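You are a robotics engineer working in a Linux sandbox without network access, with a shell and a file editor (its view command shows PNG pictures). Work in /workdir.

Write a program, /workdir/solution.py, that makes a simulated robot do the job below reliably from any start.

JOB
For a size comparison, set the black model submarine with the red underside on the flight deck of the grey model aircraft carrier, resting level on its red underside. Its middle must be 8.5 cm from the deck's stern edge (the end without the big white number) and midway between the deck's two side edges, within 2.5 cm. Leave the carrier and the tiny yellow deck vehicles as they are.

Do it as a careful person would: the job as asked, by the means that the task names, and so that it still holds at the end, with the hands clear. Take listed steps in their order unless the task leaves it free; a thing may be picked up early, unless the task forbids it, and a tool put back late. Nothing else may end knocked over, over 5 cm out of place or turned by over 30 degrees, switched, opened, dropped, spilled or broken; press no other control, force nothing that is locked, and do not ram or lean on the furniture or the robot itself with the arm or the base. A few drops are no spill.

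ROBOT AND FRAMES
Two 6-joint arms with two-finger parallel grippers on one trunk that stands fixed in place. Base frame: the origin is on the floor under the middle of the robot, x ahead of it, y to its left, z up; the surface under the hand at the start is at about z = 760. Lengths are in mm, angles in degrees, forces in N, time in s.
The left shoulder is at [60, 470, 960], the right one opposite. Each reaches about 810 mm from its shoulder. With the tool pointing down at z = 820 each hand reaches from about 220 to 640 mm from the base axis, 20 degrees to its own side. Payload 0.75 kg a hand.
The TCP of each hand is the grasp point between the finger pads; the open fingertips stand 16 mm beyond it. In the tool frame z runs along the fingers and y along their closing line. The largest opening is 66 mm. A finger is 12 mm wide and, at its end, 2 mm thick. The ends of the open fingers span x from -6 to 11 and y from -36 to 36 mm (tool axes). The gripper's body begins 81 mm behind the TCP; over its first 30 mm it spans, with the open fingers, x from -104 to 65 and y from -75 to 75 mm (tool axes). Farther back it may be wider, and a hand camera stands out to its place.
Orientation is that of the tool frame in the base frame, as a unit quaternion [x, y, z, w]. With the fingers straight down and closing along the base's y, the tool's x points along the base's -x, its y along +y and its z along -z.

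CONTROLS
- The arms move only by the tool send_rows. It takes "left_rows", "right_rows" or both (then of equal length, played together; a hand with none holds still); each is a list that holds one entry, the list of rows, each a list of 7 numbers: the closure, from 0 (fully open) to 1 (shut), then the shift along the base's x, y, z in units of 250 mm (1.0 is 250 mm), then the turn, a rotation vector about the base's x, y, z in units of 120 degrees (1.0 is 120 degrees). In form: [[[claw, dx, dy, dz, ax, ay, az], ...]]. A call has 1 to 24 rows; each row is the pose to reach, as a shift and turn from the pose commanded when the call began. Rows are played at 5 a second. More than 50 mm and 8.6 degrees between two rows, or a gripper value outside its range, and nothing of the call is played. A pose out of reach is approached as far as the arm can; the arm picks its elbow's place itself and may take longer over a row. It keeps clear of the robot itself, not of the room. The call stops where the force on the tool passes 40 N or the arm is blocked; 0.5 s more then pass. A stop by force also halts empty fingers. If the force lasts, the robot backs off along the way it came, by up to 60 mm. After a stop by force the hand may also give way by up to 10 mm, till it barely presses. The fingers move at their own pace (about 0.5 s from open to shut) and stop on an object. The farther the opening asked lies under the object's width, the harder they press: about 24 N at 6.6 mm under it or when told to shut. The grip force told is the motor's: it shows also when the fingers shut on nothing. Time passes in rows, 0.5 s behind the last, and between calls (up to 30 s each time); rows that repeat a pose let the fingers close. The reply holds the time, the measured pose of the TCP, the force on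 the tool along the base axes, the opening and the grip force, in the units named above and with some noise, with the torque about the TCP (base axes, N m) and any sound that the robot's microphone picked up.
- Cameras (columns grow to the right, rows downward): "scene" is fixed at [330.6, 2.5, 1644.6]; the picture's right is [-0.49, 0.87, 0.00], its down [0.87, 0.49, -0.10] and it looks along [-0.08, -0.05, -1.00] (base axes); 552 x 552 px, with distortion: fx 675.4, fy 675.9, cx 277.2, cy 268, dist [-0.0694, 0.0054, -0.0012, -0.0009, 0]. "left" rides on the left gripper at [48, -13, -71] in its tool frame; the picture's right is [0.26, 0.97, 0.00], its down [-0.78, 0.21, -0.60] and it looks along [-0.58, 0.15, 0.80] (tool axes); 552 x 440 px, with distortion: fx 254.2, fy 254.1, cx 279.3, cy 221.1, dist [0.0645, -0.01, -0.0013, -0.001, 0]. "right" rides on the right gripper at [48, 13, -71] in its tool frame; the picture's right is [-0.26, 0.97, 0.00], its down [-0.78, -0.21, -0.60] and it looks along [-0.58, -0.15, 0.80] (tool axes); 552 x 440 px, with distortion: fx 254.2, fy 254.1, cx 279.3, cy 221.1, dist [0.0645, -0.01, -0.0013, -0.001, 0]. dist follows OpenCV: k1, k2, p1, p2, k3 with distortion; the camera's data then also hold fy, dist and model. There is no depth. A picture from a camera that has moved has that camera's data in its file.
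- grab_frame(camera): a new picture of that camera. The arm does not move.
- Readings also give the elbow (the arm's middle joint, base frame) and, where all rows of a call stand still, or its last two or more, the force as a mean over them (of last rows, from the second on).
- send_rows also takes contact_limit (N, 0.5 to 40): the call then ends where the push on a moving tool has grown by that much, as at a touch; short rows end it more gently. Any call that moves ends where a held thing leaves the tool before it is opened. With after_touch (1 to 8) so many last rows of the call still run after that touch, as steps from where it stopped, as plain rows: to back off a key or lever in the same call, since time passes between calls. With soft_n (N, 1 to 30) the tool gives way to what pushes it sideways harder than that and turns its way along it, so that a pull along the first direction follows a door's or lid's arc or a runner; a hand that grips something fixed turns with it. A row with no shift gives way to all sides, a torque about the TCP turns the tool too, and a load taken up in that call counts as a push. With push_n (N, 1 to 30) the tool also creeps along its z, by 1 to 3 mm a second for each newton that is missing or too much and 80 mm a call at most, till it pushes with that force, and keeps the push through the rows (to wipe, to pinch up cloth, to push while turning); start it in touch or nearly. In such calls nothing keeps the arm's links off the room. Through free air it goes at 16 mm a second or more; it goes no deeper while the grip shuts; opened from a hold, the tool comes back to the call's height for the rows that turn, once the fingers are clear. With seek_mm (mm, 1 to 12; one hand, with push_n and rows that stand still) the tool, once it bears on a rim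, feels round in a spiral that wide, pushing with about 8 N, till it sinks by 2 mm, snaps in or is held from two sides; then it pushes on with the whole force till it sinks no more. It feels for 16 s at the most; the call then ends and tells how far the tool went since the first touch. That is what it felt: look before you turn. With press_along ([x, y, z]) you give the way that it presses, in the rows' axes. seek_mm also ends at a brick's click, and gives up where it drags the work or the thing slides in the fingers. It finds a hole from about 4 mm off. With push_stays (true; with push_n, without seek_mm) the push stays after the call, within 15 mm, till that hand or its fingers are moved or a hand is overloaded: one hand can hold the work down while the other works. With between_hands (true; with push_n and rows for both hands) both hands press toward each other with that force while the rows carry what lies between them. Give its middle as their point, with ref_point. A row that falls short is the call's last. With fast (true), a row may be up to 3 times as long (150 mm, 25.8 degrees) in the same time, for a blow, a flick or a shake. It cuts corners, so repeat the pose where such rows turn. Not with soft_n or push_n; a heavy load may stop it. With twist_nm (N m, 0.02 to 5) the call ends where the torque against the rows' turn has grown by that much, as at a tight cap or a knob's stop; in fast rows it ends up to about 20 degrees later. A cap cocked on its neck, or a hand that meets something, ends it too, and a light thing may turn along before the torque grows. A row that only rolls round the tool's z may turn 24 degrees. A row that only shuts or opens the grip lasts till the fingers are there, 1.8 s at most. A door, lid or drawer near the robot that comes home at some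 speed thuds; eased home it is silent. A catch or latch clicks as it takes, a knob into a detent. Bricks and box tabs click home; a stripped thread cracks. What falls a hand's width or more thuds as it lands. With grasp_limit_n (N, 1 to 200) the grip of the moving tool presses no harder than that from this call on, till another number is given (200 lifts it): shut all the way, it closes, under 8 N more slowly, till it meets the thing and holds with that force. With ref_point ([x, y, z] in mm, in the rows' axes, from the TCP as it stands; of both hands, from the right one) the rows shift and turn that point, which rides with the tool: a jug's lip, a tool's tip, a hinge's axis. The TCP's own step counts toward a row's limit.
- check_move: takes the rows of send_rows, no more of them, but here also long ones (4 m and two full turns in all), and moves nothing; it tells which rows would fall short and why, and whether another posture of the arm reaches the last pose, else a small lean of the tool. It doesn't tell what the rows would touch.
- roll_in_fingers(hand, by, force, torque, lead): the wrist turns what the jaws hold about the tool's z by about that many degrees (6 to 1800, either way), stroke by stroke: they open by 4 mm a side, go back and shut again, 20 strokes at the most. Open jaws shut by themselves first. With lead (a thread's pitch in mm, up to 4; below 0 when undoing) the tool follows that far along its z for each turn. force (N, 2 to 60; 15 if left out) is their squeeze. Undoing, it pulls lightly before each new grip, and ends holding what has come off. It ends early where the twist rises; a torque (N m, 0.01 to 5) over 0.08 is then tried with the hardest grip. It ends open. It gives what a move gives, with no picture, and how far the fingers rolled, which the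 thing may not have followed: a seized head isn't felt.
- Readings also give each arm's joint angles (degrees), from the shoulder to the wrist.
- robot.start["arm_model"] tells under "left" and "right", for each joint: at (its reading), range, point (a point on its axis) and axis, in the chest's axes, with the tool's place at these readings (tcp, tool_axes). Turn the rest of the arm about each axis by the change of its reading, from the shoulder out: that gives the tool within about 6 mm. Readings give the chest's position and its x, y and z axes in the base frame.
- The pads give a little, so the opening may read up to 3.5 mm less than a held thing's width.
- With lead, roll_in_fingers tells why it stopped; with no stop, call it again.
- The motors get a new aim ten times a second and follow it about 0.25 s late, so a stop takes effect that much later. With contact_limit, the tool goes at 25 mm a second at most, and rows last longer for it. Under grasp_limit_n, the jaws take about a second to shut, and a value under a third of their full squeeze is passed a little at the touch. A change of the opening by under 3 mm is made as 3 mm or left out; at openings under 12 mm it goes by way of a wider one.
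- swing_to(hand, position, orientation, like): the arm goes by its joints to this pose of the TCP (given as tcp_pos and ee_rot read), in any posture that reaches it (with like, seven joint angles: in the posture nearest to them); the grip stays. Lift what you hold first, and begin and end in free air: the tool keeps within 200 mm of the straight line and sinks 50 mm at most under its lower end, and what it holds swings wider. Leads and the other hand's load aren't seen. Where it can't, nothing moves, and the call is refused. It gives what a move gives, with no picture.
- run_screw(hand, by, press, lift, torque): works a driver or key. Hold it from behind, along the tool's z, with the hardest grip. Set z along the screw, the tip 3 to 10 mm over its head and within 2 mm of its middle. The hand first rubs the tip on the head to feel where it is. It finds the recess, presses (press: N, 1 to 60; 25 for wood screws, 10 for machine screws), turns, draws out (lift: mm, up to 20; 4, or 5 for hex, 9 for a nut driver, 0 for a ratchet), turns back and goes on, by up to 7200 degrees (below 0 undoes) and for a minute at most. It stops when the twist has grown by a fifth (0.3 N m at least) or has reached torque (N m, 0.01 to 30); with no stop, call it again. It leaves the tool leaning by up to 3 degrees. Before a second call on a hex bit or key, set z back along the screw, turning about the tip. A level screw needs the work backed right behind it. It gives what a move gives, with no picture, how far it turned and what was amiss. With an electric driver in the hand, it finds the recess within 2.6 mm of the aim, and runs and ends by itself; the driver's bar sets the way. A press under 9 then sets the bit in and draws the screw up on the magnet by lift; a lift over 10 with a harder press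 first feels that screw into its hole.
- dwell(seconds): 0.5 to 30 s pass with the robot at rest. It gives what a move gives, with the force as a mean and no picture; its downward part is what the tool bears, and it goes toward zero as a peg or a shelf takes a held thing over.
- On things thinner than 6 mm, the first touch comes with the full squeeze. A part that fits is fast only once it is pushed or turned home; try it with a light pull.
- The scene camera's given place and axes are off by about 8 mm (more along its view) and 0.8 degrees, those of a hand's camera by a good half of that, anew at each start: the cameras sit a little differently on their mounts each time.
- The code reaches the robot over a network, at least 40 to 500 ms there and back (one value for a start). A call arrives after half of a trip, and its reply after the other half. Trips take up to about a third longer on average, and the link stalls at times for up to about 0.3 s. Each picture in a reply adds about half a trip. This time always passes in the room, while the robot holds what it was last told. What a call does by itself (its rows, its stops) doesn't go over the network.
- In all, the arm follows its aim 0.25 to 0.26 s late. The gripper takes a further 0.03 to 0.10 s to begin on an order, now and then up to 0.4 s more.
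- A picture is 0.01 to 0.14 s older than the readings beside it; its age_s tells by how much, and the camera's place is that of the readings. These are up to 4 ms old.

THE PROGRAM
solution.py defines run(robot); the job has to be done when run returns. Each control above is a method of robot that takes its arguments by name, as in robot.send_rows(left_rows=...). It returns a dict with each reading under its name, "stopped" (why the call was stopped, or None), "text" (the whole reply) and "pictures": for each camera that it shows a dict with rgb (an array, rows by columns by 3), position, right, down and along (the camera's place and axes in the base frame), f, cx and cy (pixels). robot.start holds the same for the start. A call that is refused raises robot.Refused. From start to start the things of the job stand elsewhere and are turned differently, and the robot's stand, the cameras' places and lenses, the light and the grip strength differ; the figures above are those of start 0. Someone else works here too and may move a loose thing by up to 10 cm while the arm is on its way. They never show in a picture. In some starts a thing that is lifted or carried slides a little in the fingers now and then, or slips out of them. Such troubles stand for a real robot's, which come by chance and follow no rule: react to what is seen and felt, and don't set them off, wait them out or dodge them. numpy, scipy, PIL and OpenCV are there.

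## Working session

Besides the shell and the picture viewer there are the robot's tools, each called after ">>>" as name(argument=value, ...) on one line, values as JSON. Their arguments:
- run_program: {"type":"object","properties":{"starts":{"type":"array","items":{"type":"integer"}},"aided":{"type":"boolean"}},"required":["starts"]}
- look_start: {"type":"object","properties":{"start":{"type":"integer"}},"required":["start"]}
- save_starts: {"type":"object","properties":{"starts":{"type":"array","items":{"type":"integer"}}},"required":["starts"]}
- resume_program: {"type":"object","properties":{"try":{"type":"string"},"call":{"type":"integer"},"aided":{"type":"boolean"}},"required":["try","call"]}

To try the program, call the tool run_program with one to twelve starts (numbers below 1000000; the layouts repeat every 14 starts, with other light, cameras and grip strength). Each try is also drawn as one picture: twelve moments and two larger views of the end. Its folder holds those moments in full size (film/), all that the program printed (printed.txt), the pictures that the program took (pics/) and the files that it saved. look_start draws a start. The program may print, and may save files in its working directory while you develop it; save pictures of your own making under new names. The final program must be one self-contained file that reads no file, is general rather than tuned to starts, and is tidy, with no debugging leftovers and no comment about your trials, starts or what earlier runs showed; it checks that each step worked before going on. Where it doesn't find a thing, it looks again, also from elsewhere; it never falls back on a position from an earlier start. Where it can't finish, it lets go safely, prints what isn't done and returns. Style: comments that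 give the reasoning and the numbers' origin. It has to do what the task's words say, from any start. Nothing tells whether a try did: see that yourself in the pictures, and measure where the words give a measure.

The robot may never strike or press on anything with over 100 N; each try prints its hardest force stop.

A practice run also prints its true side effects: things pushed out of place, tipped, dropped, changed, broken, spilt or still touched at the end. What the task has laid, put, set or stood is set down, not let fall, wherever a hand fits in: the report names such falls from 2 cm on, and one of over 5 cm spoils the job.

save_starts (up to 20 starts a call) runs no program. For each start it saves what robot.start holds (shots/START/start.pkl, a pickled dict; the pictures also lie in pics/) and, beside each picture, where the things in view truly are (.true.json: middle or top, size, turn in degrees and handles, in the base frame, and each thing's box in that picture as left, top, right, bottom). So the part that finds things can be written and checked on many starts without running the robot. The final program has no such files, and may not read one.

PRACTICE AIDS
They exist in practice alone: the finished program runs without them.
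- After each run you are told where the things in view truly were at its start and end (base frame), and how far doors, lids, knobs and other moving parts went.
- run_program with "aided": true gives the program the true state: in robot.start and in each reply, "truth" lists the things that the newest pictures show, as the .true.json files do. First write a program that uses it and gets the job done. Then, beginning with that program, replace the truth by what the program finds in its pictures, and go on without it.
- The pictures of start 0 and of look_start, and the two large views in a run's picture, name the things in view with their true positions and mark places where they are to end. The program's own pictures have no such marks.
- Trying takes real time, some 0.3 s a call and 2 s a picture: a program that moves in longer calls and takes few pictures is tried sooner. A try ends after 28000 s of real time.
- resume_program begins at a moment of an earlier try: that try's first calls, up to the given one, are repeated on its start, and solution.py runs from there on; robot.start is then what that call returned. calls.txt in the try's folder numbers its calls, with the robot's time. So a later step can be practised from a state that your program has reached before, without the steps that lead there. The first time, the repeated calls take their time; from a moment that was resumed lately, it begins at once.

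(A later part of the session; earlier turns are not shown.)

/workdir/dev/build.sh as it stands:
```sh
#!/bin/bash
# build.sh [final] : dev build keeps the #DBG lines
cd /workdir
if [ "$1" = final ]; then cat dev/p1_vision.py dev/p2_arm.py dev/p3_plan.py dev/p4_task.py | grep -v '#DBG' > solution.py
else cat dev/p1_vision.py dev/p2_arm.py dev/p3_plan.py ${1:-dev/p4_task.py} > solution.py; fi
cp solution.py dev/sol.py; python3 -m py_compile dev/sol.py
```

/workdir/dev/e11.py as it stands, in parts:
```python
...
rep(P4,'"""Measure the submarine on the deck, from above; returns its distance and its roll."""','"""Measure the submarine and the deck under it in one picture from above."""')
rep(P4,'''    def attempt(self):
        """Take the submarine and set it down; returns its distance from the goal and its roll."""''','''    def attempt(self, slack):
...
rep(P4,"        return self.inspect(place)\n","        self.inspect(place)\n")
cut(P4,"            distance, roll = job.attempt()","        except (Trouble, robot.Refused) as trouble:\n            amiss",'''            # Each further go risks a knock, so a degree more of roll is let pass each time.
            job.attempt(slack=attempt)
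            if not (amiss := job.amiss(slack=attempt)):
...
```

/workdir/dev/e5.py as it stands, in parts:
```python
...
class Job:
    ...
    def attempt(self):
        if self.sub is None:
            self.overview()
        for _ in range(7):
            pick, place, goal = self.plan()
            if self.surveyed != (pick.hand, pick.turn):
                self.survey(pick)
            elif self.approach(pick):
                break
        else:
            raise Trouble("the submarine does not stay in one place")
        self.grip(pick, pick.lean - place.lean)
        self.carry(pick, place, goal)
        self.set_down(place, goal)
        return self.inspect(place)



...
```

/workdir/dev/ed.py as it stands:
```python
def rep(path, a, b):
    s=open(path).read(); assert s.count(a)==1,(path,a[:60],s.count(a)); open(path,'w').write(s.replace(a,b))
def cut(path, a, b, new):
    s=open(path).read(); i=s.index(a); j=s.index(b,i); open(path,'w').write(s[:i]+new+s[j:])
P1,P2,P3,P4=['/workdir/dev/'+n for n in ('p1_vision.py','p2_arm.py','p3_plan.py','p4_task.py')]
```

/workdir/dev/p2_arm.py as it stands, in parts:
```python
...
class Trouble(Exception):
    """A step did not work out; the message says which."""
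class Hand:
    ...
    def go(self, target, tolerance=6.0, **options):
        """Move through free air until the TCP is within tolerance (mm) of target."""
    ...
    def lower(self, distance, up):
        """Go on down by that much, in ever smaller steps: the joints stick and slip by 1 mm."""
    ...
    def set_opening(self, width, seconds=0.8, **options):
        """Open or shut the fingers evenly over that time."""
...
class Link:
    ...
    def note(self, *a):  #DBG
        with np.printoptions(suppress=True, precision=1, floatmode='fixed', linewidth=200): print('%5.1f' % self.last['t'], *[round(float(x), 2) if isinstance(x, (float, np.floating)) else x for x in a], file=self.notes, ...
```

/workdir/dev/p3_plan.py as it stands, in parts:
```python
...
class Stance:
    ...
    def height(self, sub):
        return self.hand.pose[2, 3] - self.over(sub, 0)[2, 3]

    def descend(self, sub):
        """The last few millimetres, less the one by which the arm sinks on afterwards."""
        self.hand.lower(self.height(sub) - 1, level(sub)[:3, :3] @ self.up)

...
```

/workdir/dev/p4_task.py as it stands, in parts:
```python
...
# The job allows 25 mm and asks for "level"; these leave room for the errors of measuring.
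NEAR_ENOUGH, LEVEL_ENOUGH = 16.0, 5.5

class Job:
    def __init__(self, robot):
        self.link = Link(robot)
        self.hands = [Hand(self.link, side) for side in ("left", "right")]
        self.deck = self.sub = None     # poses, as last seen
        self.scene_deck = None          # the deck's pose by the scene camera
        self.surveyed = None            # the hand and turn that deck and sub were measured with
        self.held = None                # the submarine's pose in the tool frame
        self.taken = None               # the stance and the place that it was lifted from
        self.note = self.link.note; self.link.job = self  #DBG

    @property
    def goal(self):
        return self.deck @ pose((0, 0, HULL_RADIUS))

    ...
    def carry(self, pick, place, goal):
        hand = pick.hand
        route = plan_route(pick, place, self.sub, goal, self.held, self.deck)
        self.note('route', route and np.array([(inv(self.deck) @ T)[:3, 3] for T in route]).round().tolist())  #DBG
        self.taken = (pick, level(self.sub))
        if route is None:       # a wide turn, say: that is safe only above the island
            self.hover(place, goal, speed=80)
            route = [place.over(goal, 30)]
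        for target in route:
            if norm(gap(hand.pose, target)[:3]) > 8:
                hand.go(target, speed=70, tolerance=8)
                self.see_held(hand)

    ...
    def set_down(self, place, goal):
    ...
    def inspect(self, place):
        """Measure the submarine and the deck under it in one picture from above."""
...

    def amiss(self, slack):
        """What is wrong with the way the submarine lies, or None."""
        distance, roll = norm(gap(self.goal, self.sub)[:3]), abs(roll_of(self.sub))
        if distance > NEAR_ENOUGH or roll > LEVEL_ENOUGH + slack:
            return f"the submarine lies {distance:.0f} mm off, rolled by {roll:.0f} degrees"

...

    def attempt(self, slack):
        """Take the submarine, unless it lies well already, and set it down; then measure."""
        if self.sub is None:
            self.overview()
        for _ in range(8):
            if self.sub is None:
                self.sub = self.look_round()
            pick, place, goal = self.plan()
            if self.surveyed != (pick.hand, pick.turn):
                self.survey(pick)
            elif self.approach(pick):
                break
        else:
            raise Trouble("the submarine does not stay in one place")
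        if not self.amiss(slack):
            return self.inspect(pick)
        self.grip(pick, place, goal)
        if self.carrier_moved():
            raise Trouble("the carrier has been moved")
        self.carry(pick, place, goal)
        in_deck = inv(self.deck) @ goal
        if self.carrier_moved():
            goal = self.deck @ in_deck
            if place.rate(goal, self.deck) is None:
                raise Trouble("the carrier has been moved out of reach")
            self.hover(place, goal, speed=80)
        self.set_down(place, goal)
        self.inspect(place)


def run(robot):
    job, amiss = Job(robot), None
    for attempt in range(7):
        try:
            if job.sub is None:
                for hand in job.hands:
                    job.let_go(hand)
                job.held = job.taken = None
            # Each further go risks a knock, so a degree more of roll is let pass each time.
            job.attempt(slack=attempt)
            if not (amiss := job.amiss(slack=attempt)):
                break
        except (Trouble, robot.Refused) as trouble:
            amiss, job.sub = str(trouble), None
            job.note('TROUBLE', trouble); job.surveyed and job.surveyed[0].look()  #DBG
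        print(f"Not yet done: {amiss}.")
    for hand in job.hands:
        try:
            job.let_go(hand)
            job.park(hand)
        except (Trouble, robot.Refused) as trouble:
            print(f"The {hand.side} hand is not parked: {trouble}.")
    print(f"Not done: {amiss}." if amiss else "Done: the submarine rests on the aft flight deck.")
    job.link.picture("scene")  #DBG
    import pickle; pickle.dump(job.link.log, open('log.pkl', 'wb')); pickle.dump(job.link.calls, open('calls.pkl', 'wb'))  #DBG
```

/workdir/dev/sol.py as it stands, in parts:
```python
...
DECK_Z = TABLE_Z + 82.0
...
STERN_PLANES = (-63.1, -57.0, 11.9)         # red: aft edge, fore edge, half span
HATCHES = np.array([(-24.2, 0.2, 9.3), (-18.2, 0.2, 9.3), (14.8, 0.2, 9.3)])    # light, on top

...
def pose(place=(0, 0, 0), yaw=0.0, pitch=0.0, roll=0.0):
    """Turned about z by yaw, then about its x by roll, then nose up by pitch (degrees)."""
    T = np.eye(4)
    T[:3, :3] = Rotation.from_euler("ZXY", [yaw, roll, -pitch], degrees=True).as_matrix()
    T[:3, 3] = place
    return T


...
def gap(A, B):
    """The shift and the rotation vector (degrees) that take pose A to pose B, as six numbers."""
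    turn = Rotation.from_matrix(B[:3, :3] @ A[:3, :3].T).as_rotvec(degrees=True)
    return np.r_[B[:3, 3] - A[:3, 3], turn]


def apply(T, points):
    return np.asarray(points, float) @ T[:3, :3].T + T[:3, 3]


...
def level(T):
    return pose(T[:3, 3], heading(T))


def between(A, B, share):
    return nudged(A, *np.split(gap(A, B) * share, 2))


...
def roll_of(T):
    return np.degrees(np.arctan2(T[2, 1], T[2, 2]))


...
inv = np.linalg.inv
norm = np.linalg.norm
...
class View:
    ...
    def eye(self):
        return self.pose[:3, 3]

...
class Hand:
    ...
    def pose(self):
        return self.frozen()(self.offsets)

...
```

```bash
cd /workdir; python3 dev/x3.py v runs/018_start47 | awk '$2>88 && $2<120' | cut -c1-170; python3 dev/x3.py v runs/018_start42 | awk '$2>86 && $2<138' | cut -c1-170
```

```text
 23  88.1 d dq [-0.01  0.02 -0.06 -0.07  0.02  0.07] lead [-0.07  1.31 -0.83 -0.82 -0.24  1.04] 40 [ 46  41  92  69  31  77]
 24  91.4 s dq [ 0.13  2.25 -0.19  2.53 -0.83 -2.78] lead [ 0.10  1.35 -0.50  0.09 -0.08  0.01] 40 [ 46  44  92  71  30  75]
 25  92.5 s dq [ 0.00  0.64 -0.33  0.14  0.00 -0.21] lead [ 0.10  1.26 -0.27  0.69 -0.22 -0.63] 40 [ 46  44  92  71  30  74]
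 26  93.7 s dq [-0.04  0.09 -0.05  0.59 -0.02 -0.51] lead [ 0.14  1.35 -0.25  0.33 -0.25 -0.39] 40 [ 46  44  92  72  30  74]
 27  94.9 s dq [ 0.11  0.12 -0.02  0.14 -0.16 -0.19] lead [ 0.03  1.41 -0.27  0.43 -0.13 -0.47] 40 [ 46  44  92  72  30  74]
 28  96.0 s dq [ 0.02  0.06  0.09  0.43 -0.11 -0.46] lead [ 0.02  1.49 -0.38  0.18 -0.06 -0.21] 40 [ 46  45  92  72  30  73]
 29  97.2 s dq [-0.02  0.02 -0.05  0.15  0.21 -0.06] lead [-0.06  0.38 -0.21 -0.13 -0.02  0.20] 40 [ 46  45  92  73  30  73]
 30  98.3 d dq [ 0.01  0.01 -0.02 -0.02 -0.00  0.03] lead [-0.07  0.38 -0.19 -0.11 -0.02  0.18] 40 [ 46  45  92  73  30  73]
 31 100.4 s dq [-0.01 -0.01  0.01  0.22 -0.01 -0.30] lead [-0.06  0.52 -0.22 -0.15 -0.04  0.27] 40 [ 46  45  92  73  30  73]
 32 101.5 s dq [-0.04  0.04 -0.06  0.05  0.13 -0.03] lead [-0.02  0.63 -0.19 -0.02 -0.20  0.09] 40 [ 46  45  92  73  30  73]
 33 102.7 s dq [-0.02  0.00 -0.04 -0.06  0.02  0.06] lead [-0.00  0.76 -0.18  0.22 -0.26 -0.17] 40 [ 46  45  92  73  30  73]
 34 103.9 s dq [ 0.01  0.02 -0.04  0.20 -0.01 -0.27] lead [-0.01  0.87 -0.17  0.19 -0.27 -0.11] 40 [ 46  45  92  73  30  73]
 35 105.1 s dq [ 0.00  0.01 -0.01  0.70 -0.29 -0.32] lead [-0.01  1.02 -0.20 -0.31 -0.03 -0.02] 40 [ 46  45  92  74  30  72]
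 36 106.2 s dq [-0.00  0.03  0.01  0.47 -0.07 -0.56] lead [-0.01  1.21 -0.25 -0.51 -0.01  0.22] 40 [ 46  45  92  74  30  72]
 37 107.4 s dq [-0.02  0.21 -0.05  0.23  0.03 -0.44] lead [ 0.01  1.22 -0.25 -0.43 -0.08  0.31] 40 [ 46  45  92  74  30  71]
 38 108.6 s dq [ 0.02  0.37  0.01  0.46 -0.16 -0.31] lead [-0.01  0.98 -0.28 -0.71  0.05  0.41] 40 [ 46  45  92  75  30  71]
 39 109.7 s dq [-0.04 -0.01 -0.08  0.78  0.03 -0.90] lead [ 0.03  0.41 -0.13 -0.74  0.09  1.04] 40 [ 46  45  91  76  30  70]
 40 110.8 d dq [-0.02  0.01 -0.00  0.01  0.01 -0.03] lead [ 0.05  0.40 -0.12 -0.75  0.08  1.06] 40 [ 46  45  91  76  30  70]
 41 113.4 s dq [ 0.01 -0.02  0.07 -1.20  1.11  1.10] lead [ 0.03  0.41 -0.18 -0.36  0.24  0.67] 36 [ 46  45  92  74  31  71]
 42 116.3 s dq [-0.04  0.05 -0.11 -0.49  0.05  0.71] lead [ 0.07  0.36 -0.07  0.13  0.19 -0.04] 18 [ 46  45  91  74  31  72]
 43 117.5 s dq [ 0.03 -0.03  0.03  0.11  0.07 -0.04] lead [ 0.04  0.39 -0.10  0.02  0.12 -0.00] 17 [ 46  45  91  74  31  72]
 44 118.5 d dq [-0.06  0.04 -0.05  0.09  0.18 -0.17] lead [ 0.11  0.35 -0.05 -0.07 -0.06  0.17] 17 [ 46  45  91  74  31  72]
 24  86.6 d dq [ 0.01  0.01 -0.00  0.05 -0.11 -0.06] lead [ 0.15  0.91 -0.24  0.19 -0.60 -0.04] 40 [  58   36   93   34   30  121]
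 25  89.9 s dq [ 0.35  1.93  0.42  2.93 -2.59 -3.01] lead [ 0.01  1.05  0.39  0.23 -0.77 -0.38] 40 [  58   38   93   37   27  118]
 26  91.2 s dq [-0.01  0.66  0.05  0.69 -0.70 -0.86] lead [ 0.02  1.05  0.35  0.34 -0.60 -0.42] 40 [  58   39   93   38   27  117]
 27  92.3 s dq [ 0.04  0.31 -0.06  0.49 -0.39 -0.67] lead [-0.03  0.96  0.40  0.12 -0.38 -0.05] 40 [  58   39   93   38   26  116]
 28  93.5 s dq [ 0.01  0.01  0.08  0.11 -0.07 -0.12] lead [-0.04  1.07  0.32  0.16 -0.40 -0.11] 40 [  58   39   93   38   26  116]
 29  94.7 s dq [ 0.07  0.02 -0.09 -0.71 -0.15  0.48] lead [-0.13 -0.01 -0.01  0.70 -0.60 -0.59] 40 [  58   39   93   38   26  116]
 30  95.7 d dq [-0.02 -0.02  0.05  0.39 -0.11 -0.29] lead [-0.11  0.02 -0.07  0.31 -0.49 -0.29] 40 [  58   39   93   38   26  116]
 31  98.3 s dq [ 0.02 -0.03 -0.03  0.86 -0.05 -0.80] lead [-0.12  0.05 -0.04 -0.23 -0.17  0.24] 36 [  58   39   93   39   26  115]
 32 100.3 s dq [-0.13  0.02 -0.01  0.98  0.11 -1.18] lead [ 0.00  0.04 -0.03 -1.08 -0.18  1.31] 40 [  58   39   93   40   26  114]
 33 101.5 s dq [ 0.04  0.02 -0.13 -0.92  0.10  0.68] lead [-0.03  0.02  0.10 -0.02 -0.14  0.49] 36 [  58   39   93   39   26  115]
 34 102.6 s dq [ 0.01 -0.01  0.05  0.56 -0.11 -0.33] lead [-0.04  0.03  0.05 -0.41  0.14  0.67] 40 [  58   39   93   39   26  115]
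 35 103.8 s dq [ 0.00 -0.02 -0.03 -0.51  0.41  0.80] lead [-0.04  0.04  0.08  0.27 -0.12 -0.27] 36 [  58   39   93   39   26  115]
 36 105.0 s dq [-0.03  0.00  0.03  0.64 -0.00 -0.74] lead [-0.02  0.21  0.05 -0.16 -0.25  0.24] 36 [  58   39   93   40   26  115]
 37 106.1 s dq [ 0.01  0.04 -0.04  0.02 -0.03  0.07] lead [-0.02  0.37  0.08  0.05 -0.36 -0.08] 36 [  58   39   93   40   26  115]
 38 107.3 s dq [ 0.04 -0.03  0.13  0.65 -0.33 -0.78] lead [-0.06  0.58 -0.06 -0.38 -0.17  0.46] 36 [  58   39   93   40   26  114]
 39 108.5 s dq [-0.02  0.03 -0.08  0.01  0.06 -0.10] lead [-0.04  0.76  0.01 -0.13 -0.38  0.26] 36 [  58   39   93   40   26  114]
 40 109.7 s dq [ 0.01 -0.00 -0.00  0.17 -0.21 -0.19] lead [-0.04  0.98  0.00 -0.04 -0.34  0.15] 36 [  58   39   93   40   26  114]
 41 110.8 s dq [-0.03  0.27 -0.03  0.36 -0.20 -0.34] lead [-0.02  0.94  0.03 -0.10 -0.32  0.15] 36 [  58   40   93   41   26  113]
 42 112.0 s dq [ 0.01  0.01  0.01  0.02 -0.02 -0.02] lead [-0.03  1.07  0.01  0.05 -0.39 -0.01] 36 [  58   40   93   41   26  113]
 43 113.2 s dq [-0.04  0.04  0.07  1.29 -0.37 -1.17] lead [ 0.02  0.01 -0.10 -1.22 -0.10  1.55] 36 [  58   40   93   42   25  112]
 44 114.2 d dq [ 0.03 -0.06  0.18  0.23 -0.25 -0.08] lead [-0.01  0.06 -0.28 -1.48  0.14  1.66] 36 [  58   40   93   42   25  112]
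 45 116.5 s dq [ 0.04 -0.01  0.00 -0.41  0.01  0.56] lead [-0.04  0.20 -0.29 -0.89  0.05  0.90] 36 [  58   40   93   42   25  113]
 46 117.7 s dq [-0.02  0.03 -0.03  0.27  0.03 -0.16] lead [-0.02  0.30 -0.27 -0.99 -0.07  0.87] 36 [  58   40   93   42   25  112]
 47 118.8 s dq [ 0.00  0.01 -0.01  0.06 -0.07 -0.15] lead [-0.03  0.43 -0.26 -0.89 -0.09  0.84] 36 [  58   40   93   42   25  112]
 48 120.0 s dq [ 0.02 -0.01  0.03  0.12 -0.13 -0.13] lead [-0.04  0.57 -0.30 -0.85 -0.06  0.79] 36 [  58   40   93   42   25  112]
 49 121.2 s dq [ 0.03 -0.01 -0.06  0.06 -0.05 -0.11] lead [-0.07  0.71 -0.26 -0.73 -0.10  0.70] 36 [  58   40   93   42   25  112]
 50 122.3 s dq [-0.05  0.03 -0.03  0.27  0.06 -0.26] lead [-0.02  0.81 -0.24 -0.81 -0.26  0.76] 36 [  58   40   93   43   25  112]
 51 123.5 s dq [ 0.06 -0.01  0.02 -0.15 -0.18  0.14] lead [-0.08  0.96 -0.26 -0.49 -0.17  0.43] 36 [  58   40   93   43   25  112]
 52 124.7 s dq [-0.04  0.15 -0.06  0.20 -0.01 -0.39] lead [-0.05  0.93 -0.20 -0.49 -0.26  0.61] 36 [  58   40   93   43   25  111]
 53 125.9 s dq [-0.03  0.05 -0.11  0.20  0.07 -0.09] lead [-0.02  1.01 -0.10 -0.51 -0.42  0.50] 36 [  58   40   93   43   25  111]
 54 127.0 s dq [-0.02  0.01  0.03 -0.46 -0.09 -0.24] lead [-0.01  0.14 -0.07 -0.70 -0.39  0.85] 36 [  58   40   93   42   25  111]
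 55 128.1 d dq [-0.01  0.01 -0.08 -0.09  0.05  0.10] lead [ 0.00  0.13  0.01 -0.61 -0.44  0.75] 36 [  58   40   93   42   25  111]
 56 130.1 s dq [-0.04 -0.03  0.05  1.11  0.01 -0.74] lead [ 0.04  0.15 -0.04 -1.02  0.30  0.88] 32 [  58   40   93   43   25  111]
 57 131.3 s dq [ 0.04  0.03 -0.09 -0.44  0.51  0.23] lead [ 0.00  0.12  0.05 -0.20  0.17  0.31] 36 [  58   40   93   43   25  111]
 58 132.5 s dq [ 0.18  0.01 -0.00  0.16 -0.05  0.03] lead [-0.18  0.11  0.05 -0.21  0.38  0.15] 32 [  58   40   93   43   25  111]
 59 134.4 s dq [-0.07 -0.00  0.03  0.24  0.47 -0.40] lead [-0.12  0.11  0.02 -0.42 -0.09  0.53] 18 [  58   40   93   43   26  110]
 60 135.6 s dq [-0.01  0.01 -0.07  0.16  0.09 -0.11] lead [-0.11  0.09  0.09 -0.58 -0.18  0.64] 17 [  58   40   93   44   26  110]
 61 136.7 d dq [-0.01  0.01 -0.02 -0.01  0.01 -0.00] lead [-0.10  0.09  0.11 -0.57 -0.19  0.64] 17 [  58   40   93   44   26  110]
```

```bash
cd /workdir; cat > dev/x4.py <<'E'
import sys,pickle,re,glob;sys.path.insert(0,'/workdir/dev')
from sol import *
np.set_printoptions(suppress=True,precision=1,linewidth=200)
D=[]
for run in sorted(sum((glob.glob('/workdir/runs/%s_*'%a) for a in sys.argv[1:]),[])):
    L=pickle.load(open(run+'/log.pkl','rb'));out=[];final=[];rel=False
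    for l in open(run+'/notes.txt'):
        w=l.split()
        if w[1]=='PIC':
            i=int(w[2]);t=[o for o in L[i]['truth'] or [] if o['name']=='model submarine']
        if w[1]=='released,':rel=True
        if w[1]=='spot' and t and float(w[2])>0.8:
            a=[np.array(x.split(),float) for x in re.findall(r'\[(.*?)\]',l)]
            sub=pose(a[0],a[1][0],a[1][1]);eye=apply(inv(sub),L[i]['pose'][:3,3]);va=np.degrees(np.arctan2(-eye[1],eye[2]))
            if rel: final.append((va,a[1][2],t[0]['tilt']))
            elif t[0]['tilt']==0: out.append((va,norm(eye),a[1][2]));D.append((va,norm(eye),a[1][2]))
    print(run[-11:],' '.join('(%.0f %.0f: %.1f)'%o for o in out),'| final',' '.join('(%.0f: %.1f t%d)'%o for o in final))
D=np.array(D);print(np.polyfit(D[:,0],D[:,2],1))
E
python3 dev/x4.py 016 017 018
```

```text
016_start25 (-4 299: 0.2) (-3 208: -0.1) (-5 154: 0.4) (-8 123: 0.3) (-9 103: -0.8) (-9 100: -0.6) | final (-5: 0.9 t1)
016_start30 (7 298: 0.8) (6 215: 0.7) | final (-4: 2.1 t1) (-3: -0.3 t1) (-3: -0.2 t1) (-5: 0.1 t1) (-7: -0.4 t1) (-9: -1.4 t1) (-9: -1.9 t1) (-9: -2.0 t1) (-11: -2.1 t1) (-12: -2.1 t1) (-5: 2.1 t2)
016_start32 (3 281: -0.6) (4 191: -1.0) (5 139: 0.5) (7 109: 1.1) (8 91: 1.6) (9 83: 2.1) | final (5: 0.3 t2)
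016_start33 (-2 291: 2.4) (-4 201: 2.1) (-6 148: 2.2) (-8 119: 1.5) (-10 101: 0.8) (-10 95: 0.8) | final (-5: 2.4 t0)
016_start34 (4 301: 0.1) (2 215: -0.5) (1 159: 0.0) (0 128: 0.2) (-1 111: -0.7) (-1 103: -1.0) | final (-2: -0.4 t1)
016_start35 (-2 280: 0.5) (-3 193: 0.6) (-2 136: 0.8) (-4 110: 0.6) (-6 92: -0.1) (-7 83: -0.3) | final (-1: 2.1 t1)
016_start36 (3 289: 0.9) (3 202: 2.2) | final (4: -0.8 t2)
016_start41 (3 294: 0.4) (1 205: 2.2) (-6 169: 0.3) (-3 285: 1.5) (-4 204: 1.5) (-5 149: 1.3) (-8 119: 0.8) (-8 97: -0.2) (-8 95: -0.4) (-11 96: -0.4) (-12 95: -0.2) (-12 93: 0.6) (-12 98: 1.3) (-3 289: 1.3) (-4 203: 1.3) (-5 148: 1.2) (-7 119: 0.7) (-9 98: -0.5) (-10 95: -0.6) | final (-4: 1.6 t2)
017_start33 (-3 293: 2.2) (-4 201: 1.9) (-6 148: 2.0) (-8 119: 1.3) (-10 100: 0.5) (-10 95: 0.2) | final 
017_start36 (3 288: 1.4) (4 200: 1.7) (5 148: 2.3) (6 118: 2.4) (7 98: 2.7) (8 94: 2.9) | final (5: 1.8 t1)
017_start41 (2 296: 1.2) (1 203: 1.6) (-1 147: 2.0) (-2 118: 1.9) (-5 97: 0.7) (-6 92: 0.6) | final (-4: 1.4 t0)
018_start42 (-2 298: 0.9) (-4 201: 1.2) (-6 149: 0.9) (-8 120: 0.4) (-9 97: 0.2) (-9 97: 0.3) (-10 97: 0.5) | final (-4: -1.6 t2)
018_start43 (8 299: 0.1) (7 210: 1.4) (8 158: 2.1) (9 128: 2.0) (9 106: 2.4) | final (2: -0.9 t3)
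018_start44 (8 299: 0.8) (6 217: 0.3) | final (-7: 1.4 t0) (-3: 0.1 t0) (-3: -0.3 t0) (-6: -0.6 t0) (-7: -1.7 t0) (-8: -2.2 t0) (-4: 1.7 t3)
018_start45 (-4 282: 1.3) (-4 193: 1.5) | final (-5: -0.1 t1)
018_start46 (5 284: -0.7) (5 200: -0.8) (6 145: 0.7) (8 117: 1.1) (11 94: 1.8) | final (7: -0.4 t2)
018_start47 (-2 299: 0.7) (-3 210: -0.3) (-3 158: 0.0) (-7 129: -0.9) (-8 107: -1.7) (-9 105: -1.2) | final (-4: 0.4 t1)
018_start48 (3 299: 0.9) (1 210: 1.1) | final (-4: 0.9 t0)
018_start49 (-1 286: -0.2) (-3 201: 0.2) (-5 147: 0.3) (-5 116: -0.0) (-6 92: -1.1) | final (-4: -0.6 t1)
018_start50 (3 287: 1.0) (3 195: 1.7) | final (5: -3.7 t7)
018_start51 (-3 290: 0.8) (-3 197: 0.6) (-4 142: 1.0) (-7 114: 0.9) (-10 90: 0.1) | final (-4: 0.8 t0)
018_start52 (2 293: 0.7) (1 205: 1.4) (-1 153: 1.4) (-2 123: 1.2) (-4 99: 0.7) | final (-4: 0.1 t2)
018_start55 (2 293: 0.6) (3 203: 2.2) | final (-3: 1.1 t0)
[0.1 0.9]
```

```bash
cd /workdir/dev; cat > e15.py <<'E'
from ed import *
rep(P1,"[(-24.2, 0.2, 9.3), (-18.2, 0.2, 9.3), (14.8, 0.2, 9.3)])    # light","[(-24.2, 0, 9.3), (-18.2, 0, 9.3), (14.8, 0, 9.3)])      # light")
rep(P3,"""        \"\"\"The last few millimetres, less the one by which the arm sinks on afterwards.\"\"\"
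        self.hand.lower(self.height(sub) - 1, level(sub)[:3, :3] @ self.up)""","""        self.hand.lower(self.height(sub), level(sub)[:3, :3] @ self.up)""")
rep(P4,"NEAR_ENOUGH, LEVEL_ENOUGH = 16.0, 5.5","NEAR_ENOUGH, LEVEL_ENOUGH = 16.0, 4.0")
rep(P4,"""        self.taken = None               # the stance and the place that it was lifted from
""","""        self.taken = None               # the stance and the place that it was lifted from
        self.landings = 0               # how often it was set down on the deck
""")
rep(P4,"""    def amiss(self, slack):
        \"\"\"What is wrong with the way the submarine lies, or None.\"\"\"
        distance, roll = norm(gap(self.goal, self.sub)[:3]), abs(roll_of(self.sub))
        if distance > NEAR_ENOUGH or roll > LEVEL_ENOUGH + slack:
""","""    def amiss(self):
        \"\"\"What is wrong with the way the submarine lies, or None.\"\"\"
        distance, roll = norm(gap(self.goal, self.sub)[:3]), abs(roll_of(self.sub))
        # Each further go risks a knock, so a degree more of roll is let pass each time.
        if distance > NEAR_ENOUGH or roll > LEVEL_ENOUGH + max(self.landings - 1, 0):
""")
rep(P4,"def attempt(self, slack):","def attempt(self):")
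rep(P4,"if not self.amiss(slack):","if not self.amiss():")
rep(P4,"""        self.set_down(place, goal)
        self.inspect(place)
""","""        self.set_down(place, goal)
        self.landings += goal[2, 3] > DECK_Z - 20
        self.inspect(place)
""")
rep(P4,"for attempt in range(7):\n        try:","for _ in range(7):\n        try:")
rep(P4,"""            # Each further go risks a knock, so a degree more of roll is let pass each time.
            job.attempt(slack=attempt)
            if not (amiss := job.amiss(slack=attempt)):""","""            job.attempt()
            if not (amiss := job.amiss()):""")
E
python3 e15.py
python3 - <<'E'
s=open('/workdir/dev/p4_task.py').read()
a="""        for target in route:
            if norm(gap(hand.pose, target)[:3]) > 8:
"""
b="""        if not hasattr(self, 'dropped'):
            self.dropped = 1
            k = int(abs(self.link.robot.start['left_tcp_pos'][0]) * 10) % 4
            pts = [route[:1], route[:2] + [between(route[1], route[2], 0.4)], route[:3] + [between(route[2], route[3], 0.35)], route[:3] + [between(route[2], route[3], 0.8)]][k]
            for T in pts: hand.go(T, speed=70, tolerance=8)
            self.note('DROP', k, (inv(self.deck) @ hand.pose)[:3, 3])
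            hand.set_opening(24, 0.2); hand.set_opening(0, 0.4)
            raise Trouble('test drop %d' % k)
"""
assert a in s
open('/workdir/dev/p4_drop.py','w').write(s.replace(a,b+a))
E
./build.sh dev/p4_drop.py
```

```text
(no output)
```

>>> run_program(starts=[56,57,59,60,63,65,66,68], aided=true)

```text
start 56: the program ran to its end; ended at 295 s after 135 calls; force stops 0; side effects: none; picture: runs/019_start56/film.png
truly, at the start (base frame, mm): model submarine middle [299.0, -15.0, 777.0], turned 90.0 degrees; aft flight deck top [462.0, -15.0, 842.0], turned 90.0 degrees; tiny crash crane middle [477.0, -188.0, 852.0], turned 90.0 degrees; model aircraft carrier middle [464.0, -204.0, 856.0], turned 90.0 degrees; tiny tow tractor middle [461.0, -238.0, 847.0], turned 90.0 degrees; tiny tow tractor middle [478.0, -244.0, 847.0], turned 90.0 degrees; sprue stub middle [480.0, -252.0, 844.0], turned 90.0 degrees; tiny fire truck middle [474.0, -272.0, 849.0], turned 90.0 degrees; sprue stub middle [472.0, -282.0, 848.0], turned 90.0 degrees; wooden display base middle [449.0, -219.0, 775.0], turned 90.0 degrees; ship nameplate middle [534.0, -207.0, 786.0], turned 90.0 degrees; tiny wide-winged bomber middle [552.0, -220.0, 788.0], turned 90.0 degrees; dark runner with a middle pin middle [563.0, -195.0, 765.0], turned 90.0 degrees; tiny swept-wing attack jet middle [555.0, -278.0, 786.0], turned 89.0 degrees; short dark pinned offcut middle [563.0, -25.0, 764.0], turned 90.0 degrees; sprue stub middle [586.0, -127.0, 762.0], turned 90.0 degrees
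truly, at the end (base frame, mm): model submarine middle [463.0, -14.0, 859.0], turned 90.0 degrees; aft flight deck top [462.0, -15.0, 842.0], turned 90.0 degrees; turntable platter middle [410.0, -715.0, 810.0], turned to -0.0 degrees (shut 0.0, open 360.0); display turntable middle [434.0, -715.0, 775.0], turned 90.0 degrees; turntable switch middle [513.0, -725.0, 795.0], slid to 0.0 (shut 0.0, open 10.0); sprue stub middle [472.0, -282.0, 848.0], turned 90.0 degrees; tiny fire truck middle [474.0, -272.0, 849.0], turned 90.0 degrees; sprue stub middle [480.0, -252.0, 844.0], turned 90.0 degrees; tiny tow tractor middle [461.0, -238.0, 847.0], turned 90.0 degrees; tiny tow tractor middle [478.0, -244.0, 847.0], turned 90.0 degrees
truly, parts that move: booklet cover turns from 0 (shut) to 180 (open) degrees: -0 at the start, -0 to -0 on the way, -0 at the end; turntable platter turns from 0 (shut) to 360 (open) degrees: -0 at the start, -0 to -0 on the way, -0 at the end; turntable switch slides from 0 (shut) to 10 (open) mm: 0 at the start, 0 to 0 on the way, 0 at the end
Not yet done: test drop 0.
Done: the submarine rests on the aft flight deck.

start 57: the program crashed; ended at 111 s after 43 calls; force stops 0; side effects: submarine is still touched; picture: runs/019_start57/film.png
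truly, at the start (base frame, mm): model submarine middle [343.0, 159.0, 777.0], turned 135.0 degrees; aft flight deck top [373.0, 351.0, 842.0], turned 135.0 degrees; tiny crash crane middle [506.0, 239.0, 852.0], turned 135.0 degrees; model aircraft carrier middle [508.0, 219.0, 856.0], turned 135.0 degrees; thick dark runner with an end pin middle [429.0, 447.0, 765.0], turned 135.0 degrees; short dark pinned offcut middle [451.0, 416.0, 764.0], turned 135.0 degrees; plain light sprue rod middle [397.0, 481.0, 764.0], turned 135.0 degrees; dark T-shaped runner middle [449.0, 441.0, 765.0], turned 135.0 degrees; light runner with three pins middle [415.0, 479.0, 765.0], turned 135.0 degrees; very thin light sprue rod middle [445.0, 454.0, 764.0], turned 135.0 degrees; long light runner with a short branch middle [440.0, 468.0, 765.0], turned 135.0 degrees; short light pinned offcut middle [460.0, 459.0, 764.0], turned 135.0 degrees; long light runner with a long branch middle [452.0, 471.0, 765.0], turned 135.0 degrees; thin dark sprue rod middle [437.0, 487.0, 764.0], turned 138.0 degrees; thin dark sprue rod middle [455.0, 476.0, 764.0], turned 135.0 degrees; stubby thick light offcut middle [440.0, 493.0, 765.0], turned 135.0 degrees
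truly, at the end (base frame, mm): model submarine middle [372.0, 353.0, 983.0], turned 135.0 degrees; tiny crash crane middle [506.0, 239.0, 852.0], turned 135.0 degrees; model aircraft carrier middle [508.0, 219.0, 856.0], turned 135.0 degrees; long light runner with a long branch middle [452.0, 471.0, 765.0], turned 135.0 degrees; sprue corner middle [506.0, 418.0, 762.0], turned 135.0 degrees; ship nameplate middle [559.0, 267.0, 786.0], turned 135.0 degrees; tiny fire truck middle [563.0, 178.0, 849.0], turned 135.0 degrees; booklet cover middle [436.0, 534.0, 763.0], turned to -0.0 degrees (shut 0.0, open 180.0); wooden display base middle [508.0, 199.0, 775.0], turned 135.0 degrees; tiny wide-winged bomber middle [582.0, 270.0, 788.0], turned 135.0 degrees; dark runner with a middle pin middle [572.0, 296.0, 765.0], turned 135.0 degrees; tiny folded-wing radar plane middle [600.0, 313.0, 772.0], turned 135.0 degrees; aircraft sprue middle [624.0, 262.0, 778.0], turned 135.0 degrees; tiny narrow delta jet middle [629.0, 295.0, 769.0], turned 135.0 degrees; plain dark runner middle [619.0, 268.0, 765.0], turned 135.0 degrees; tiny swept-wing attack jet middle [625.0, 231.0, 786.0], turned 134.0 degrees
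truly, parts that move: booklet cover turns from 0 (shut) to 180 (open) degrees: -0 at the start, -0 to -0 on the way, -0 at the end; dial turns from 0 (shut) to 355 (open) degrees: 0 at the start, 0 to 0 on the way, 0 at the end
Traceback (most recent call last):
  File "solution.py", line 1447, in run
    job.attempt()
    ~~~~~~~~~~~^^
  File "solution.py", line 1427, in attempt
    self.carry(pick, place, goal)
    ~~~~~~~~~~^^^^^^^^^^^^^^^^^^^
  File "solution.py", line 1304, in carry
    pts = [route[:1], route[:2] + [between(route[1], route[2], 0.4)], route[:3] + [between(route[2], route[3], 0.35)], route[:3] + [between(route[2], route[3], 0.8)]][k]
                                           ~~~~~^^^
IndexError: list index out of range

start 59: the program ran to its end; ended at 377 s after 184 calls; force stops 0; side effects: none; picture: runs/019_start59/film.png
truly, at the start (base frame, mm): model submarine middle [346.0, 49.0, 777.0], turned 90.0 degrees; aft flight deck top [512.0, 35.0, 842.0], turned 90.0 degrees; tiny tow tractor middle [511.0, -188.0, 847.0], turned 90.0 degrees; model aircraft carrier middle [514.0, -154.0, 856.0], turned 90.0 degrees; tiny crash crane middle [527.0, -138.0, 852.0], turned 90.0 degrees; tiny tow tractor middle [528.0, -194.0, 847.0], turned 90.0 degrees; tiny fire truck middle [524.0, -222.0, 849.0], turned 90.0 degrees; sprue stub middle [530.0, -202.0, 844.0], turned 90.0 degrees; sprue stub middle [522.0, -232.0, 848.0], turned 90.0 degrees; wooden display base middle [499.0, -169.0, 775.0], turned 90.0 degrees; tiny wide-winged bomber middle [602.0, -170.0, 788.0], turned 90.0 degrees; history plaque middle [574.0, -311.0, 786.0], turned 90.0 degrees; aircraft sprue middle [626.0, -206.0, 778.0], turned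 90.0 degrees; sanding stick middle [619.0, -202.0, 761.0], turned 90.0 degrees; plain dark runner middle [627.0, -199.0, 765.0], turned 90.0 degrees; tiny folded-wing radar plane middle [645.0, -153.0, 772.0], turned 90.0 degrees
truly, at the end (base frame, mm): model submarine middle [514.0, 38.0, 859.0], turned 90.0 degrees; aft flight deck top [512.0, 35.0, 842.0], turned 90.0 degrees; turntable platter middle [460.0, -665.0, 810.0], turned to -0.0 degrees (shut 0.0, open 360.0); display turntable middle [484.0, -665.0, 775.0], turned 90.0 degrees; turntable switch middle [563.0, -675.0, 795.0], slid to 0.0 (shut 0.0, open 10.0); mixer cup middle [425.0, -895.0, 821.0], turned to -0.0 degrees (shut 0.0, open 360.0)
truly, parts that move: turntable platter turns from 0 (shut) to 360 (open) degrees: -0 at the start, -0 to -0 on the way, -0 at the end; dial turns from 0 (shut) to 355 (open) degrees: 0 at the start, 0 to 0 on the way, 0 at the end; booklet cover turns from 0 (shut) to 180 (open) degrees: -0 at the start, -0 to -0 on the way, -0 at the end; turntable switch slides from 0 (shut) to 10 (open) mm: 0 at the start, 0 to 0 on the way, 0 at the end; mixer cup turns from 0 (shut) to 360 (open) degrees: -0 at the start, -0 to -0 on the way, -0 at the end
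Not yet done: test drop 1.
Done: the submarine rests on the aft flight deck.

start 60: the program ran to its end; ended at 404 s after 172 calls; force stops 0; side effects: none; picture: runs/019_start60/film.png
truly, at the start (base frame, mm): model submarine middle [300.0, 157.0, 777.0], turned 135.0 degrees; aft flight deck top [373.0, 351.0, 842.0], turned 135.0 degrees; tiny tow tractor middle [530.0, 193.0, 847.0], turned 135.0 degrees; tiny fire truck middle [563.0, 178.0, 849.0], turned 135.0 degrees; model aircraft carrier middle [508.0, 219.0, 856.0], turned 135.0 degrees; tiny tow tractor middle [546.0, 200.0, 847.0], turned 135.0 degrees; sprue stub middle [553.0, 196.0, 844.0], turned 135.0 degrees; tiny crash crane middle [506.0, 239.0, 852.0], turned 135.0 degrees; wooden display base middle [508.0, 199.0, 775.0], turned 135.0 degrees; plain light sprue rod middle [397.0, 481.0, 764.0], turned 135.0 degrees; thick dark runner with an end pin middle [429.0, 447.0, 765.0], turned 135.0 degrees; light runner with three pins middle [415.0, 479.0, 765.0], turned 135.0 degrees; dark T-shaped runner middle [449.0, 441.0, 765.0], turned 135.0 degrees; long light runner with a short branch middle [440.0, 468.0, 765.0], turned 135.0 degrees; thin dark sprue rod middle [437.0, 487.0, 764.0], turned 138.0 degrees; long light runner with a long branch middle [452.0, 471.0, 765.0], turned 135.0 degrees
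truly, at the end (base frame, mm): model submarine middle [372.0, 355.0, 859.0], turned 135.0 degrees; aft flight deck top [373.0, 351.0, 842.0], turned 135.0 degrees; plain light sprue rod middle [397.0, 481.0, 764.0], turned 135.0 degrees; light runner with three pins middle [415.0, 479.0, 765.0], turned 135.0 degrees; booklet cover middle [436.0, 534.0, 763.0], turned to -0.0 degrees (shut 0.0, open 180.0); instruction booklet middle [436.0, 534.0, 761.0], turned 134.0 degrees; stubby thick light offcut middle [440.0, 493.0, 765.0], turned 135.0 degrees; thin dark sprue rod middle [437.0, 487.0, 764.0], turned 138.0 degrees; long light runner with a short branch middle [440.0, 468.0, 765.0], turned 135.0 degrees; thick dark runner with an end pin middle [429.0, 447.0, 765.0], turned 135.0 degrees; long light runner with a long branch middle [452.0, 471.0, 765.0], turned 135.0 degrees; thin dark sprue rod middle [455.0, 476.0, 764.0], turned 135.0 degrees; very thin light sprue rod middle [445.0, 454.0, 764.0], turned 135.0 degrees; dark T-shaped runner middle [449.0, 441.0, 765.0], turned 135.0 degrees; short light pinned offcut middle [460.0, 459.0, 764.0], turned 135.0 degrees; short dark pinned offcut middle [451.0, 416.0, 764.0], turned 135.0 degrees
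truly, parts that move: booklet cover turns from 0 (shut) to 180 (open) degrees: -0 at the start, -0 to -0 on the way, -0 at the end
Not yet done: test drop 1.
Done: the submarine rests on the aft flight deck.

start 63: the program ran to its end; ended at 569 s after 298 calls; force stops 0; side effects: none; picture: runs/019_start63/film.png
truly, at the start (base frame, mm): model submarine middle [338.0, -88.0, 777.0], turned 90.0 degrees; aft flight deck top [512.0, 35.0, 842.0], turned 90.0 degrees; tiny tow tractor middle [511.0, -188.0, 847.0], turned 90.0 degrees; tiny crash crane middle [527.0, -138.0, 852.0], turned 90.0 degrees; model aircraft carrier middle [514.0, -154.0, 856.0], turned 90.0 degrees; tiny tow tractor middle [528.0, -194.0, 847.0], turned 90.0 degrees; tiny fire truck middle [524.0, -222.0, 849.0], turned 90.0 degrees; sprue stub middle [522.0, -232.0, 848.0], turned 90.0 degrees; wooden display base middle [499.0, -169.0, 775.0], turned 90.0 degrees; ship nameplate middle [584.0, -157.0, 786.0], turned 90.0 degrees; tiny wide-winged bomber middle [602.0, -170.0, 788.0], turned 90.0 degrees; tiny swept-wing attack jet middle [605.0, -228.0, 786.0], turned 89.0 degrees; short dark pinned offcut middle [613.0, 25.0, 764.0], turned 90.0 degrees; light runner with three pins middle [632.0, 95.0, 765.0], turned 90.0 degrees; history plaque middle [574.0, -311.0, 786.0], turned 90.0 degrees; tiny mid-size delta jet middle [605.0, -259.0, 786.0], turned 90.0 degrees
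truly, at the end (base frame, mm): model submarine middle [513.0, 38.0, 859.0], turned 90.0 degrees; aft flight deck top [511.0, 35.0, 842.0], turned 90.0 degrees; turntable platter middle [460.0, -665.0, 810.0], turned to -0.0 degrees (shut 0.0, open 360.0); display turntable middle [484.0, -665.0, 775.0], turned 90.0 degrees; turntable switch middle [563.0, -675.0, 795.0], slid to 0.0 (shut 0.0, open 10.0); mixer cup middle [425.0, -895.0, 821.0], turned to -0.0 degrees (shut 0.0, open 360.0)
truly, parts that move: turntable platter turns from 0 (shut) to 360 (open) degrees: -0 at the start, -0 to -0 on the way, -0 at the end; turntable switch slides from 0 (shut) to 10 (open) mm: 0 at the start, 0 to 0 on the way, 0 at the end; booklet cover turns from 0 (shut) to 180 (open) degrees: -0 at the start, -0 to -0 on the way, -0 at the end; mixer cup turns from 0 (shut) to 360 (open) degrees: -0 at the start, -0 to -0 on the way, -0 at the end
Not yet done: the fingers do not get down round the submarine.
Not yet done: test drop 2.
Not yet done: the submarine lies 5 mm off, rolled by 5 degrees.
Done: the submarine rests on the aft flight deck.

start 65: the program ran to its end; ended at 472 s after 240 calls; force stops 0; side effects: none; picture: runs/019_start65/film.png
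truly, at the start (base frame, mm): model submarine middle [302.0, -21.0, 777.0], turned 90.0 degrees; aft flight deck top [462.0, -15.0, 842.0], turned 90.0 degrees; tiny crash crane middle [477.0, -188.0, 852.0], turned 90.0 degrees; model aircraft carrier middle [464.0, -204.0, 856.0], turned 90.0 degrees; tiny tow tractor middle [461.0, -238.0, 847.0], turned 90.0 degrees; tiny tow tractor middle [478.0, -244.0, 847.0], turned 90.0 degrees; sprue stub middle [480.0, -252.0, 844.0], turned 90.0 degrees; tiny fire truck middle [474.0, -272.0, 849.0], turned 90.0 degrees; sprue stub middle [472.0, -282.0, 848.0], turned 90.0 degrees; plain light sprue rod middle [571.0, 59.0, 764.0], turned 90.0 degrees; thick dark runner with an end pin middle [569.0, 12.0, 765.0], turned 90.0 degrees; light runner with three pins middle [582.0, 45.0, 765.0], turned 90.0 degrees; wooden display base middle [449.0, -219.0, 775.0], turned 90.0 degrees; short dark pinned offcut middle [563.0, -25.0, 764.0], turned 90.0 degrees; dark T-shaped runner middle [579.0, -5.0, 765.0], turned 90.0 degrees; very thin light sprue rod middle [586.0, 6.0, 764.0], turned 90.0 degrees
truly, at the end (base frame, mm): model submarine middle [468.0, -19.0, 859.0], turned 90.0 degrees; aft flight deck top [462.0, -15.0, 842.0], turned 90.0 degrees; turntable platter middle [410.0, -715.0, 810.0], turned to -0.0 degrees (shut 0.0, open 360.0); display turntable middle [434.0, -715.0, 775.0], turned 90.0 degrees; turntable switch middle [513.0, -725.0, 795.0], slid to 0.0 (shut 0.0, open 10.0); sprue stub middle [472.0, -282.0, 848.0], turned 90.0 degrees; tiny fire truck middle [474.0, -272.0, 849.0], turned 90.0 degrees; history plaque middle [524.0, -361.0, 786.0], turned 90.0 degrees; sprue stub middle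 [480.0, -252.0, 844.0], turned 90.0 degrees; tiny tow tractor middle [461.0, -238.0, 847.0], turned 90.0 degrees; tiny tow tractor middle [478.0, -244.0, 847.0], turned 90.0 degrees
truly, parts that move: turntable platter turns from 0 (shut) to 360 (open) degrees: -0 at the start, -0 to -0 on the way, -0 at the end; turntable switch slides from 0 (shut) to 10 (open) mm: 0 at the start, 0 to 0 on the way, 0 at the end; booklet cover turns from 0 (shut) to 180 (open) degrees: -0 at the start, -0 to -0 on the way, -0 at the end
Not yet done: test drop 1.
Not yet done: the submarine lies 7 mm off, rolled by 4 degrees.
Done: the submarine rests on the aft flight deck.

start 66: the program ran to its end; ended at 321 s after 156 calls; force stops 0; side effects: none; picture: runs/019_start66/film.png
truly, at the start (base frame, mm): model submarine middle [300.0, -76.0, 777.0], turned 90.0 degrees; aft flight deck top [462.0, 85.0, 842.0], turned 90.0 degrees; tiny tow tractor middle [461.0, -138.0, 847.0], turned 90.0 degrees; tiny fire truck middle [474.0, -172.0, 849.0], turned 90.0 degrees; tiny tow tractor middle [478.0, -144.0, 847.0], turned 90.0 degrees; sprue stub middle [472.0, -181.0, 848.0], turned 90.0 degrees; tiny crash crane middle [477.0, -88.0, 852.0], turned 90.0 degrees; model aircraft carrier middle [464.0, -104.0, 856.0], turned 90.0 degrees; wooden display base middle [450.0, -119.0, 775.0], turned 90.0 degrees; thick dark runner with an end pin middle [569.0, 113.0, 765.0], turned 90.0 degrees; plain light sprue rod middle [571.0, 160.0, 764.0], turned 90.0 degrees; dark T-shaped runner middle [579.0, 95.0, 765.0], turned 90.0 degrees; history plaque middle [524.0, -261.0, 786.0], turned 90.0 degrees; light runner with three pins middle [582.0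, 145.0, 765.0], turned 90.0 degrees; long light runner with a short branch middle [592.0, 120.0, 765.0], turned 90.0 degrees; short light pinned offcut middle [600.0, 100.0, 764.0], turned 90.0 degrees
truly, at the end (base frame, mm): model submarine middle [464.0, 87.0, 859.0], turned 90.0 degrees; aft flight deck top [462.0, 85.0, 842.0], turned 90.0 degrees; turntable platter middle [410.0, -615.0, 810.0], turned to -0.0 degrees (shut 0.0, open 360.0); display turntable middle [434.0, -615.0, 775.0], turned 90.0 degrees; turntable switch middle [513.0, -625.0, 795.0], slid to 0.0 (shut 0.0, open 10.0); dial middle [580.0, 510.0, 808.0], turned to 0.0 degrees (shut 0.0, open 355.0); mixer cup middle [375.0, -845.0, 821.0], turned to -0.0 degrees (shut 0.0, open 360.0); kitchen timer middle [580.0, 510.0, 777.0], turned 90.0 degrees; brush pot middle [550.0, -740.0, 807.0], turned 90.0 degrees; paint mixer middle [400.0, -850.0, 786.0], turned 90.0 degrees; masking tape middle [600.0, 650.0, 772.0], turned 90.0 degrees; paint mixer switch middle [455.0, -880.0, 817.0], slid to 0.0 (shut 0.0, open 10.0)
truly, parts that move: dial turns from 0 (shut) to 355 (open) degrees: 0 at the start, 0 to 0 on the way, 0 at the end; turntable platter turns from 0 (shut) to 360 (open) degrees: -0 at the start, -0 to -0 on the way, -0 at the end; turntable switch slides from 0 (shut) to 10 (open) mm: 0 at the start, 0 to 0 on the way, 0 at the end; booklet cover turns from 0 (shut) to 180 (open) degrees: -0 at the start, -0 to -0 on the way, -0 at the end; mixer cup turns from 0 (shut) to 360 (open) degrees: -0 at the start, -0 to -0 on the way, -0 at the end; paint mixer switch slides from 0 (shut) to 10 (open) mm: 0 at the start, 0 to 0 on the way, 0 at the end
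Not yet done: test drop 3.
Done: the submarine rests on the aft flight deck.

start 68: the program ran to its end; ended at 331 s after 142 calls; force stops 0; side effects: none; picture: runs/019_start68/film.png
truly, at the start (base frame, mm): model submarine middle [314.0, -83.0, 777.0], turned 90.0 degrees; aft flight deck top [512.0, 35.0, 842.0], turned 90.0 degrees; sprue stub middle [522.0, -232.0, 848.0], turned 90.0 degrees; tiny fire truck middle [524.0, -222.0, 849.0], turned 90.0 degrees; tiny tow tractor middle [511.0, -188.0, 847.0], turned 90.0 degrees; tiny tow tractor middle [528.0, -194.0, 847.0], turned 90.0 degrees; sprue stub middle [530.0, -202.0, 844.0], turned 90.0 degrees; tiny crash crane middle [527.0, -138.0, 852.0], turned 90.0 degrees; model aircraft carrier middle [514.0, -154.0, 856.0], turned 90.0 degrees; wooden display base middle [499.0, -169.0, 775.0], turned 90.0 degrees; history plaque middle [574.0, -311.0, 786.0], turned 90.0 degrees; tiny mid-size delta jet middle [605.0, -259.0, 786.0], turned 90.0 degrees; tiny swept-wing attack jet middle [605.0, -228.0, 786.0], turned 89.0 degrees; ship nameplate middle [584.0, -157.0, 786.0], turned 90.0 degrees; tiny wide-winged bomber middle [602.0, -170.0, 788.0], turned 90.0 degrees; aircraft sprue middle [626.0, -206.0, 778.0], turned 90.0 degrees
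truly, at the end (base frame, mm): model submarine middle [514.0, 39.0, 859.0], turned 90.0 degrees; aft flight deck top [512.0, 35.0, 842.0], turned 90.0 degrees; turntable platter middle [460.0, -665.0, 810.0], turned to -0.0 degrees (shut 0.0, open 360.0); display turntable middle [484.0, -665.0, 775.0], turned 90.0 degrees; turntable switch middle [563.0, -675.0, 795.0], slid to 0.0 (shut 0.0, open 10.0); mixer cup middle [425.0, -895.0, 821.0], turned to -0.0 degrees (shut 0.0, open 360.0)
truly, parts that move: turntable platter turns from 0 (shut) to 360 (open) degrees: -0 at the start, -0 to -0 on the way, -0 at the end; turntable switch slides from 0 (shut) to 10 (open) mm: 0 at the start, 0 to 0 on the way, 0 at the end; dial turns from 0 (shut) to 355 (open) degrees: 0 at the start, 0 to 0 on the way, 0 at the end; booklet cover turns from 0 (shut) to 180 (open) degrees: -0 at the start, -0 to -0 on the way, -0 at the end; mixer cup turns from 0 (shut) to 360 (open) degrees: -0 at the start, -0 to -0 on the way, -0 at the end
Not yet done: test drop 2.
Done: the submarine rests on the aft flight deck.
```

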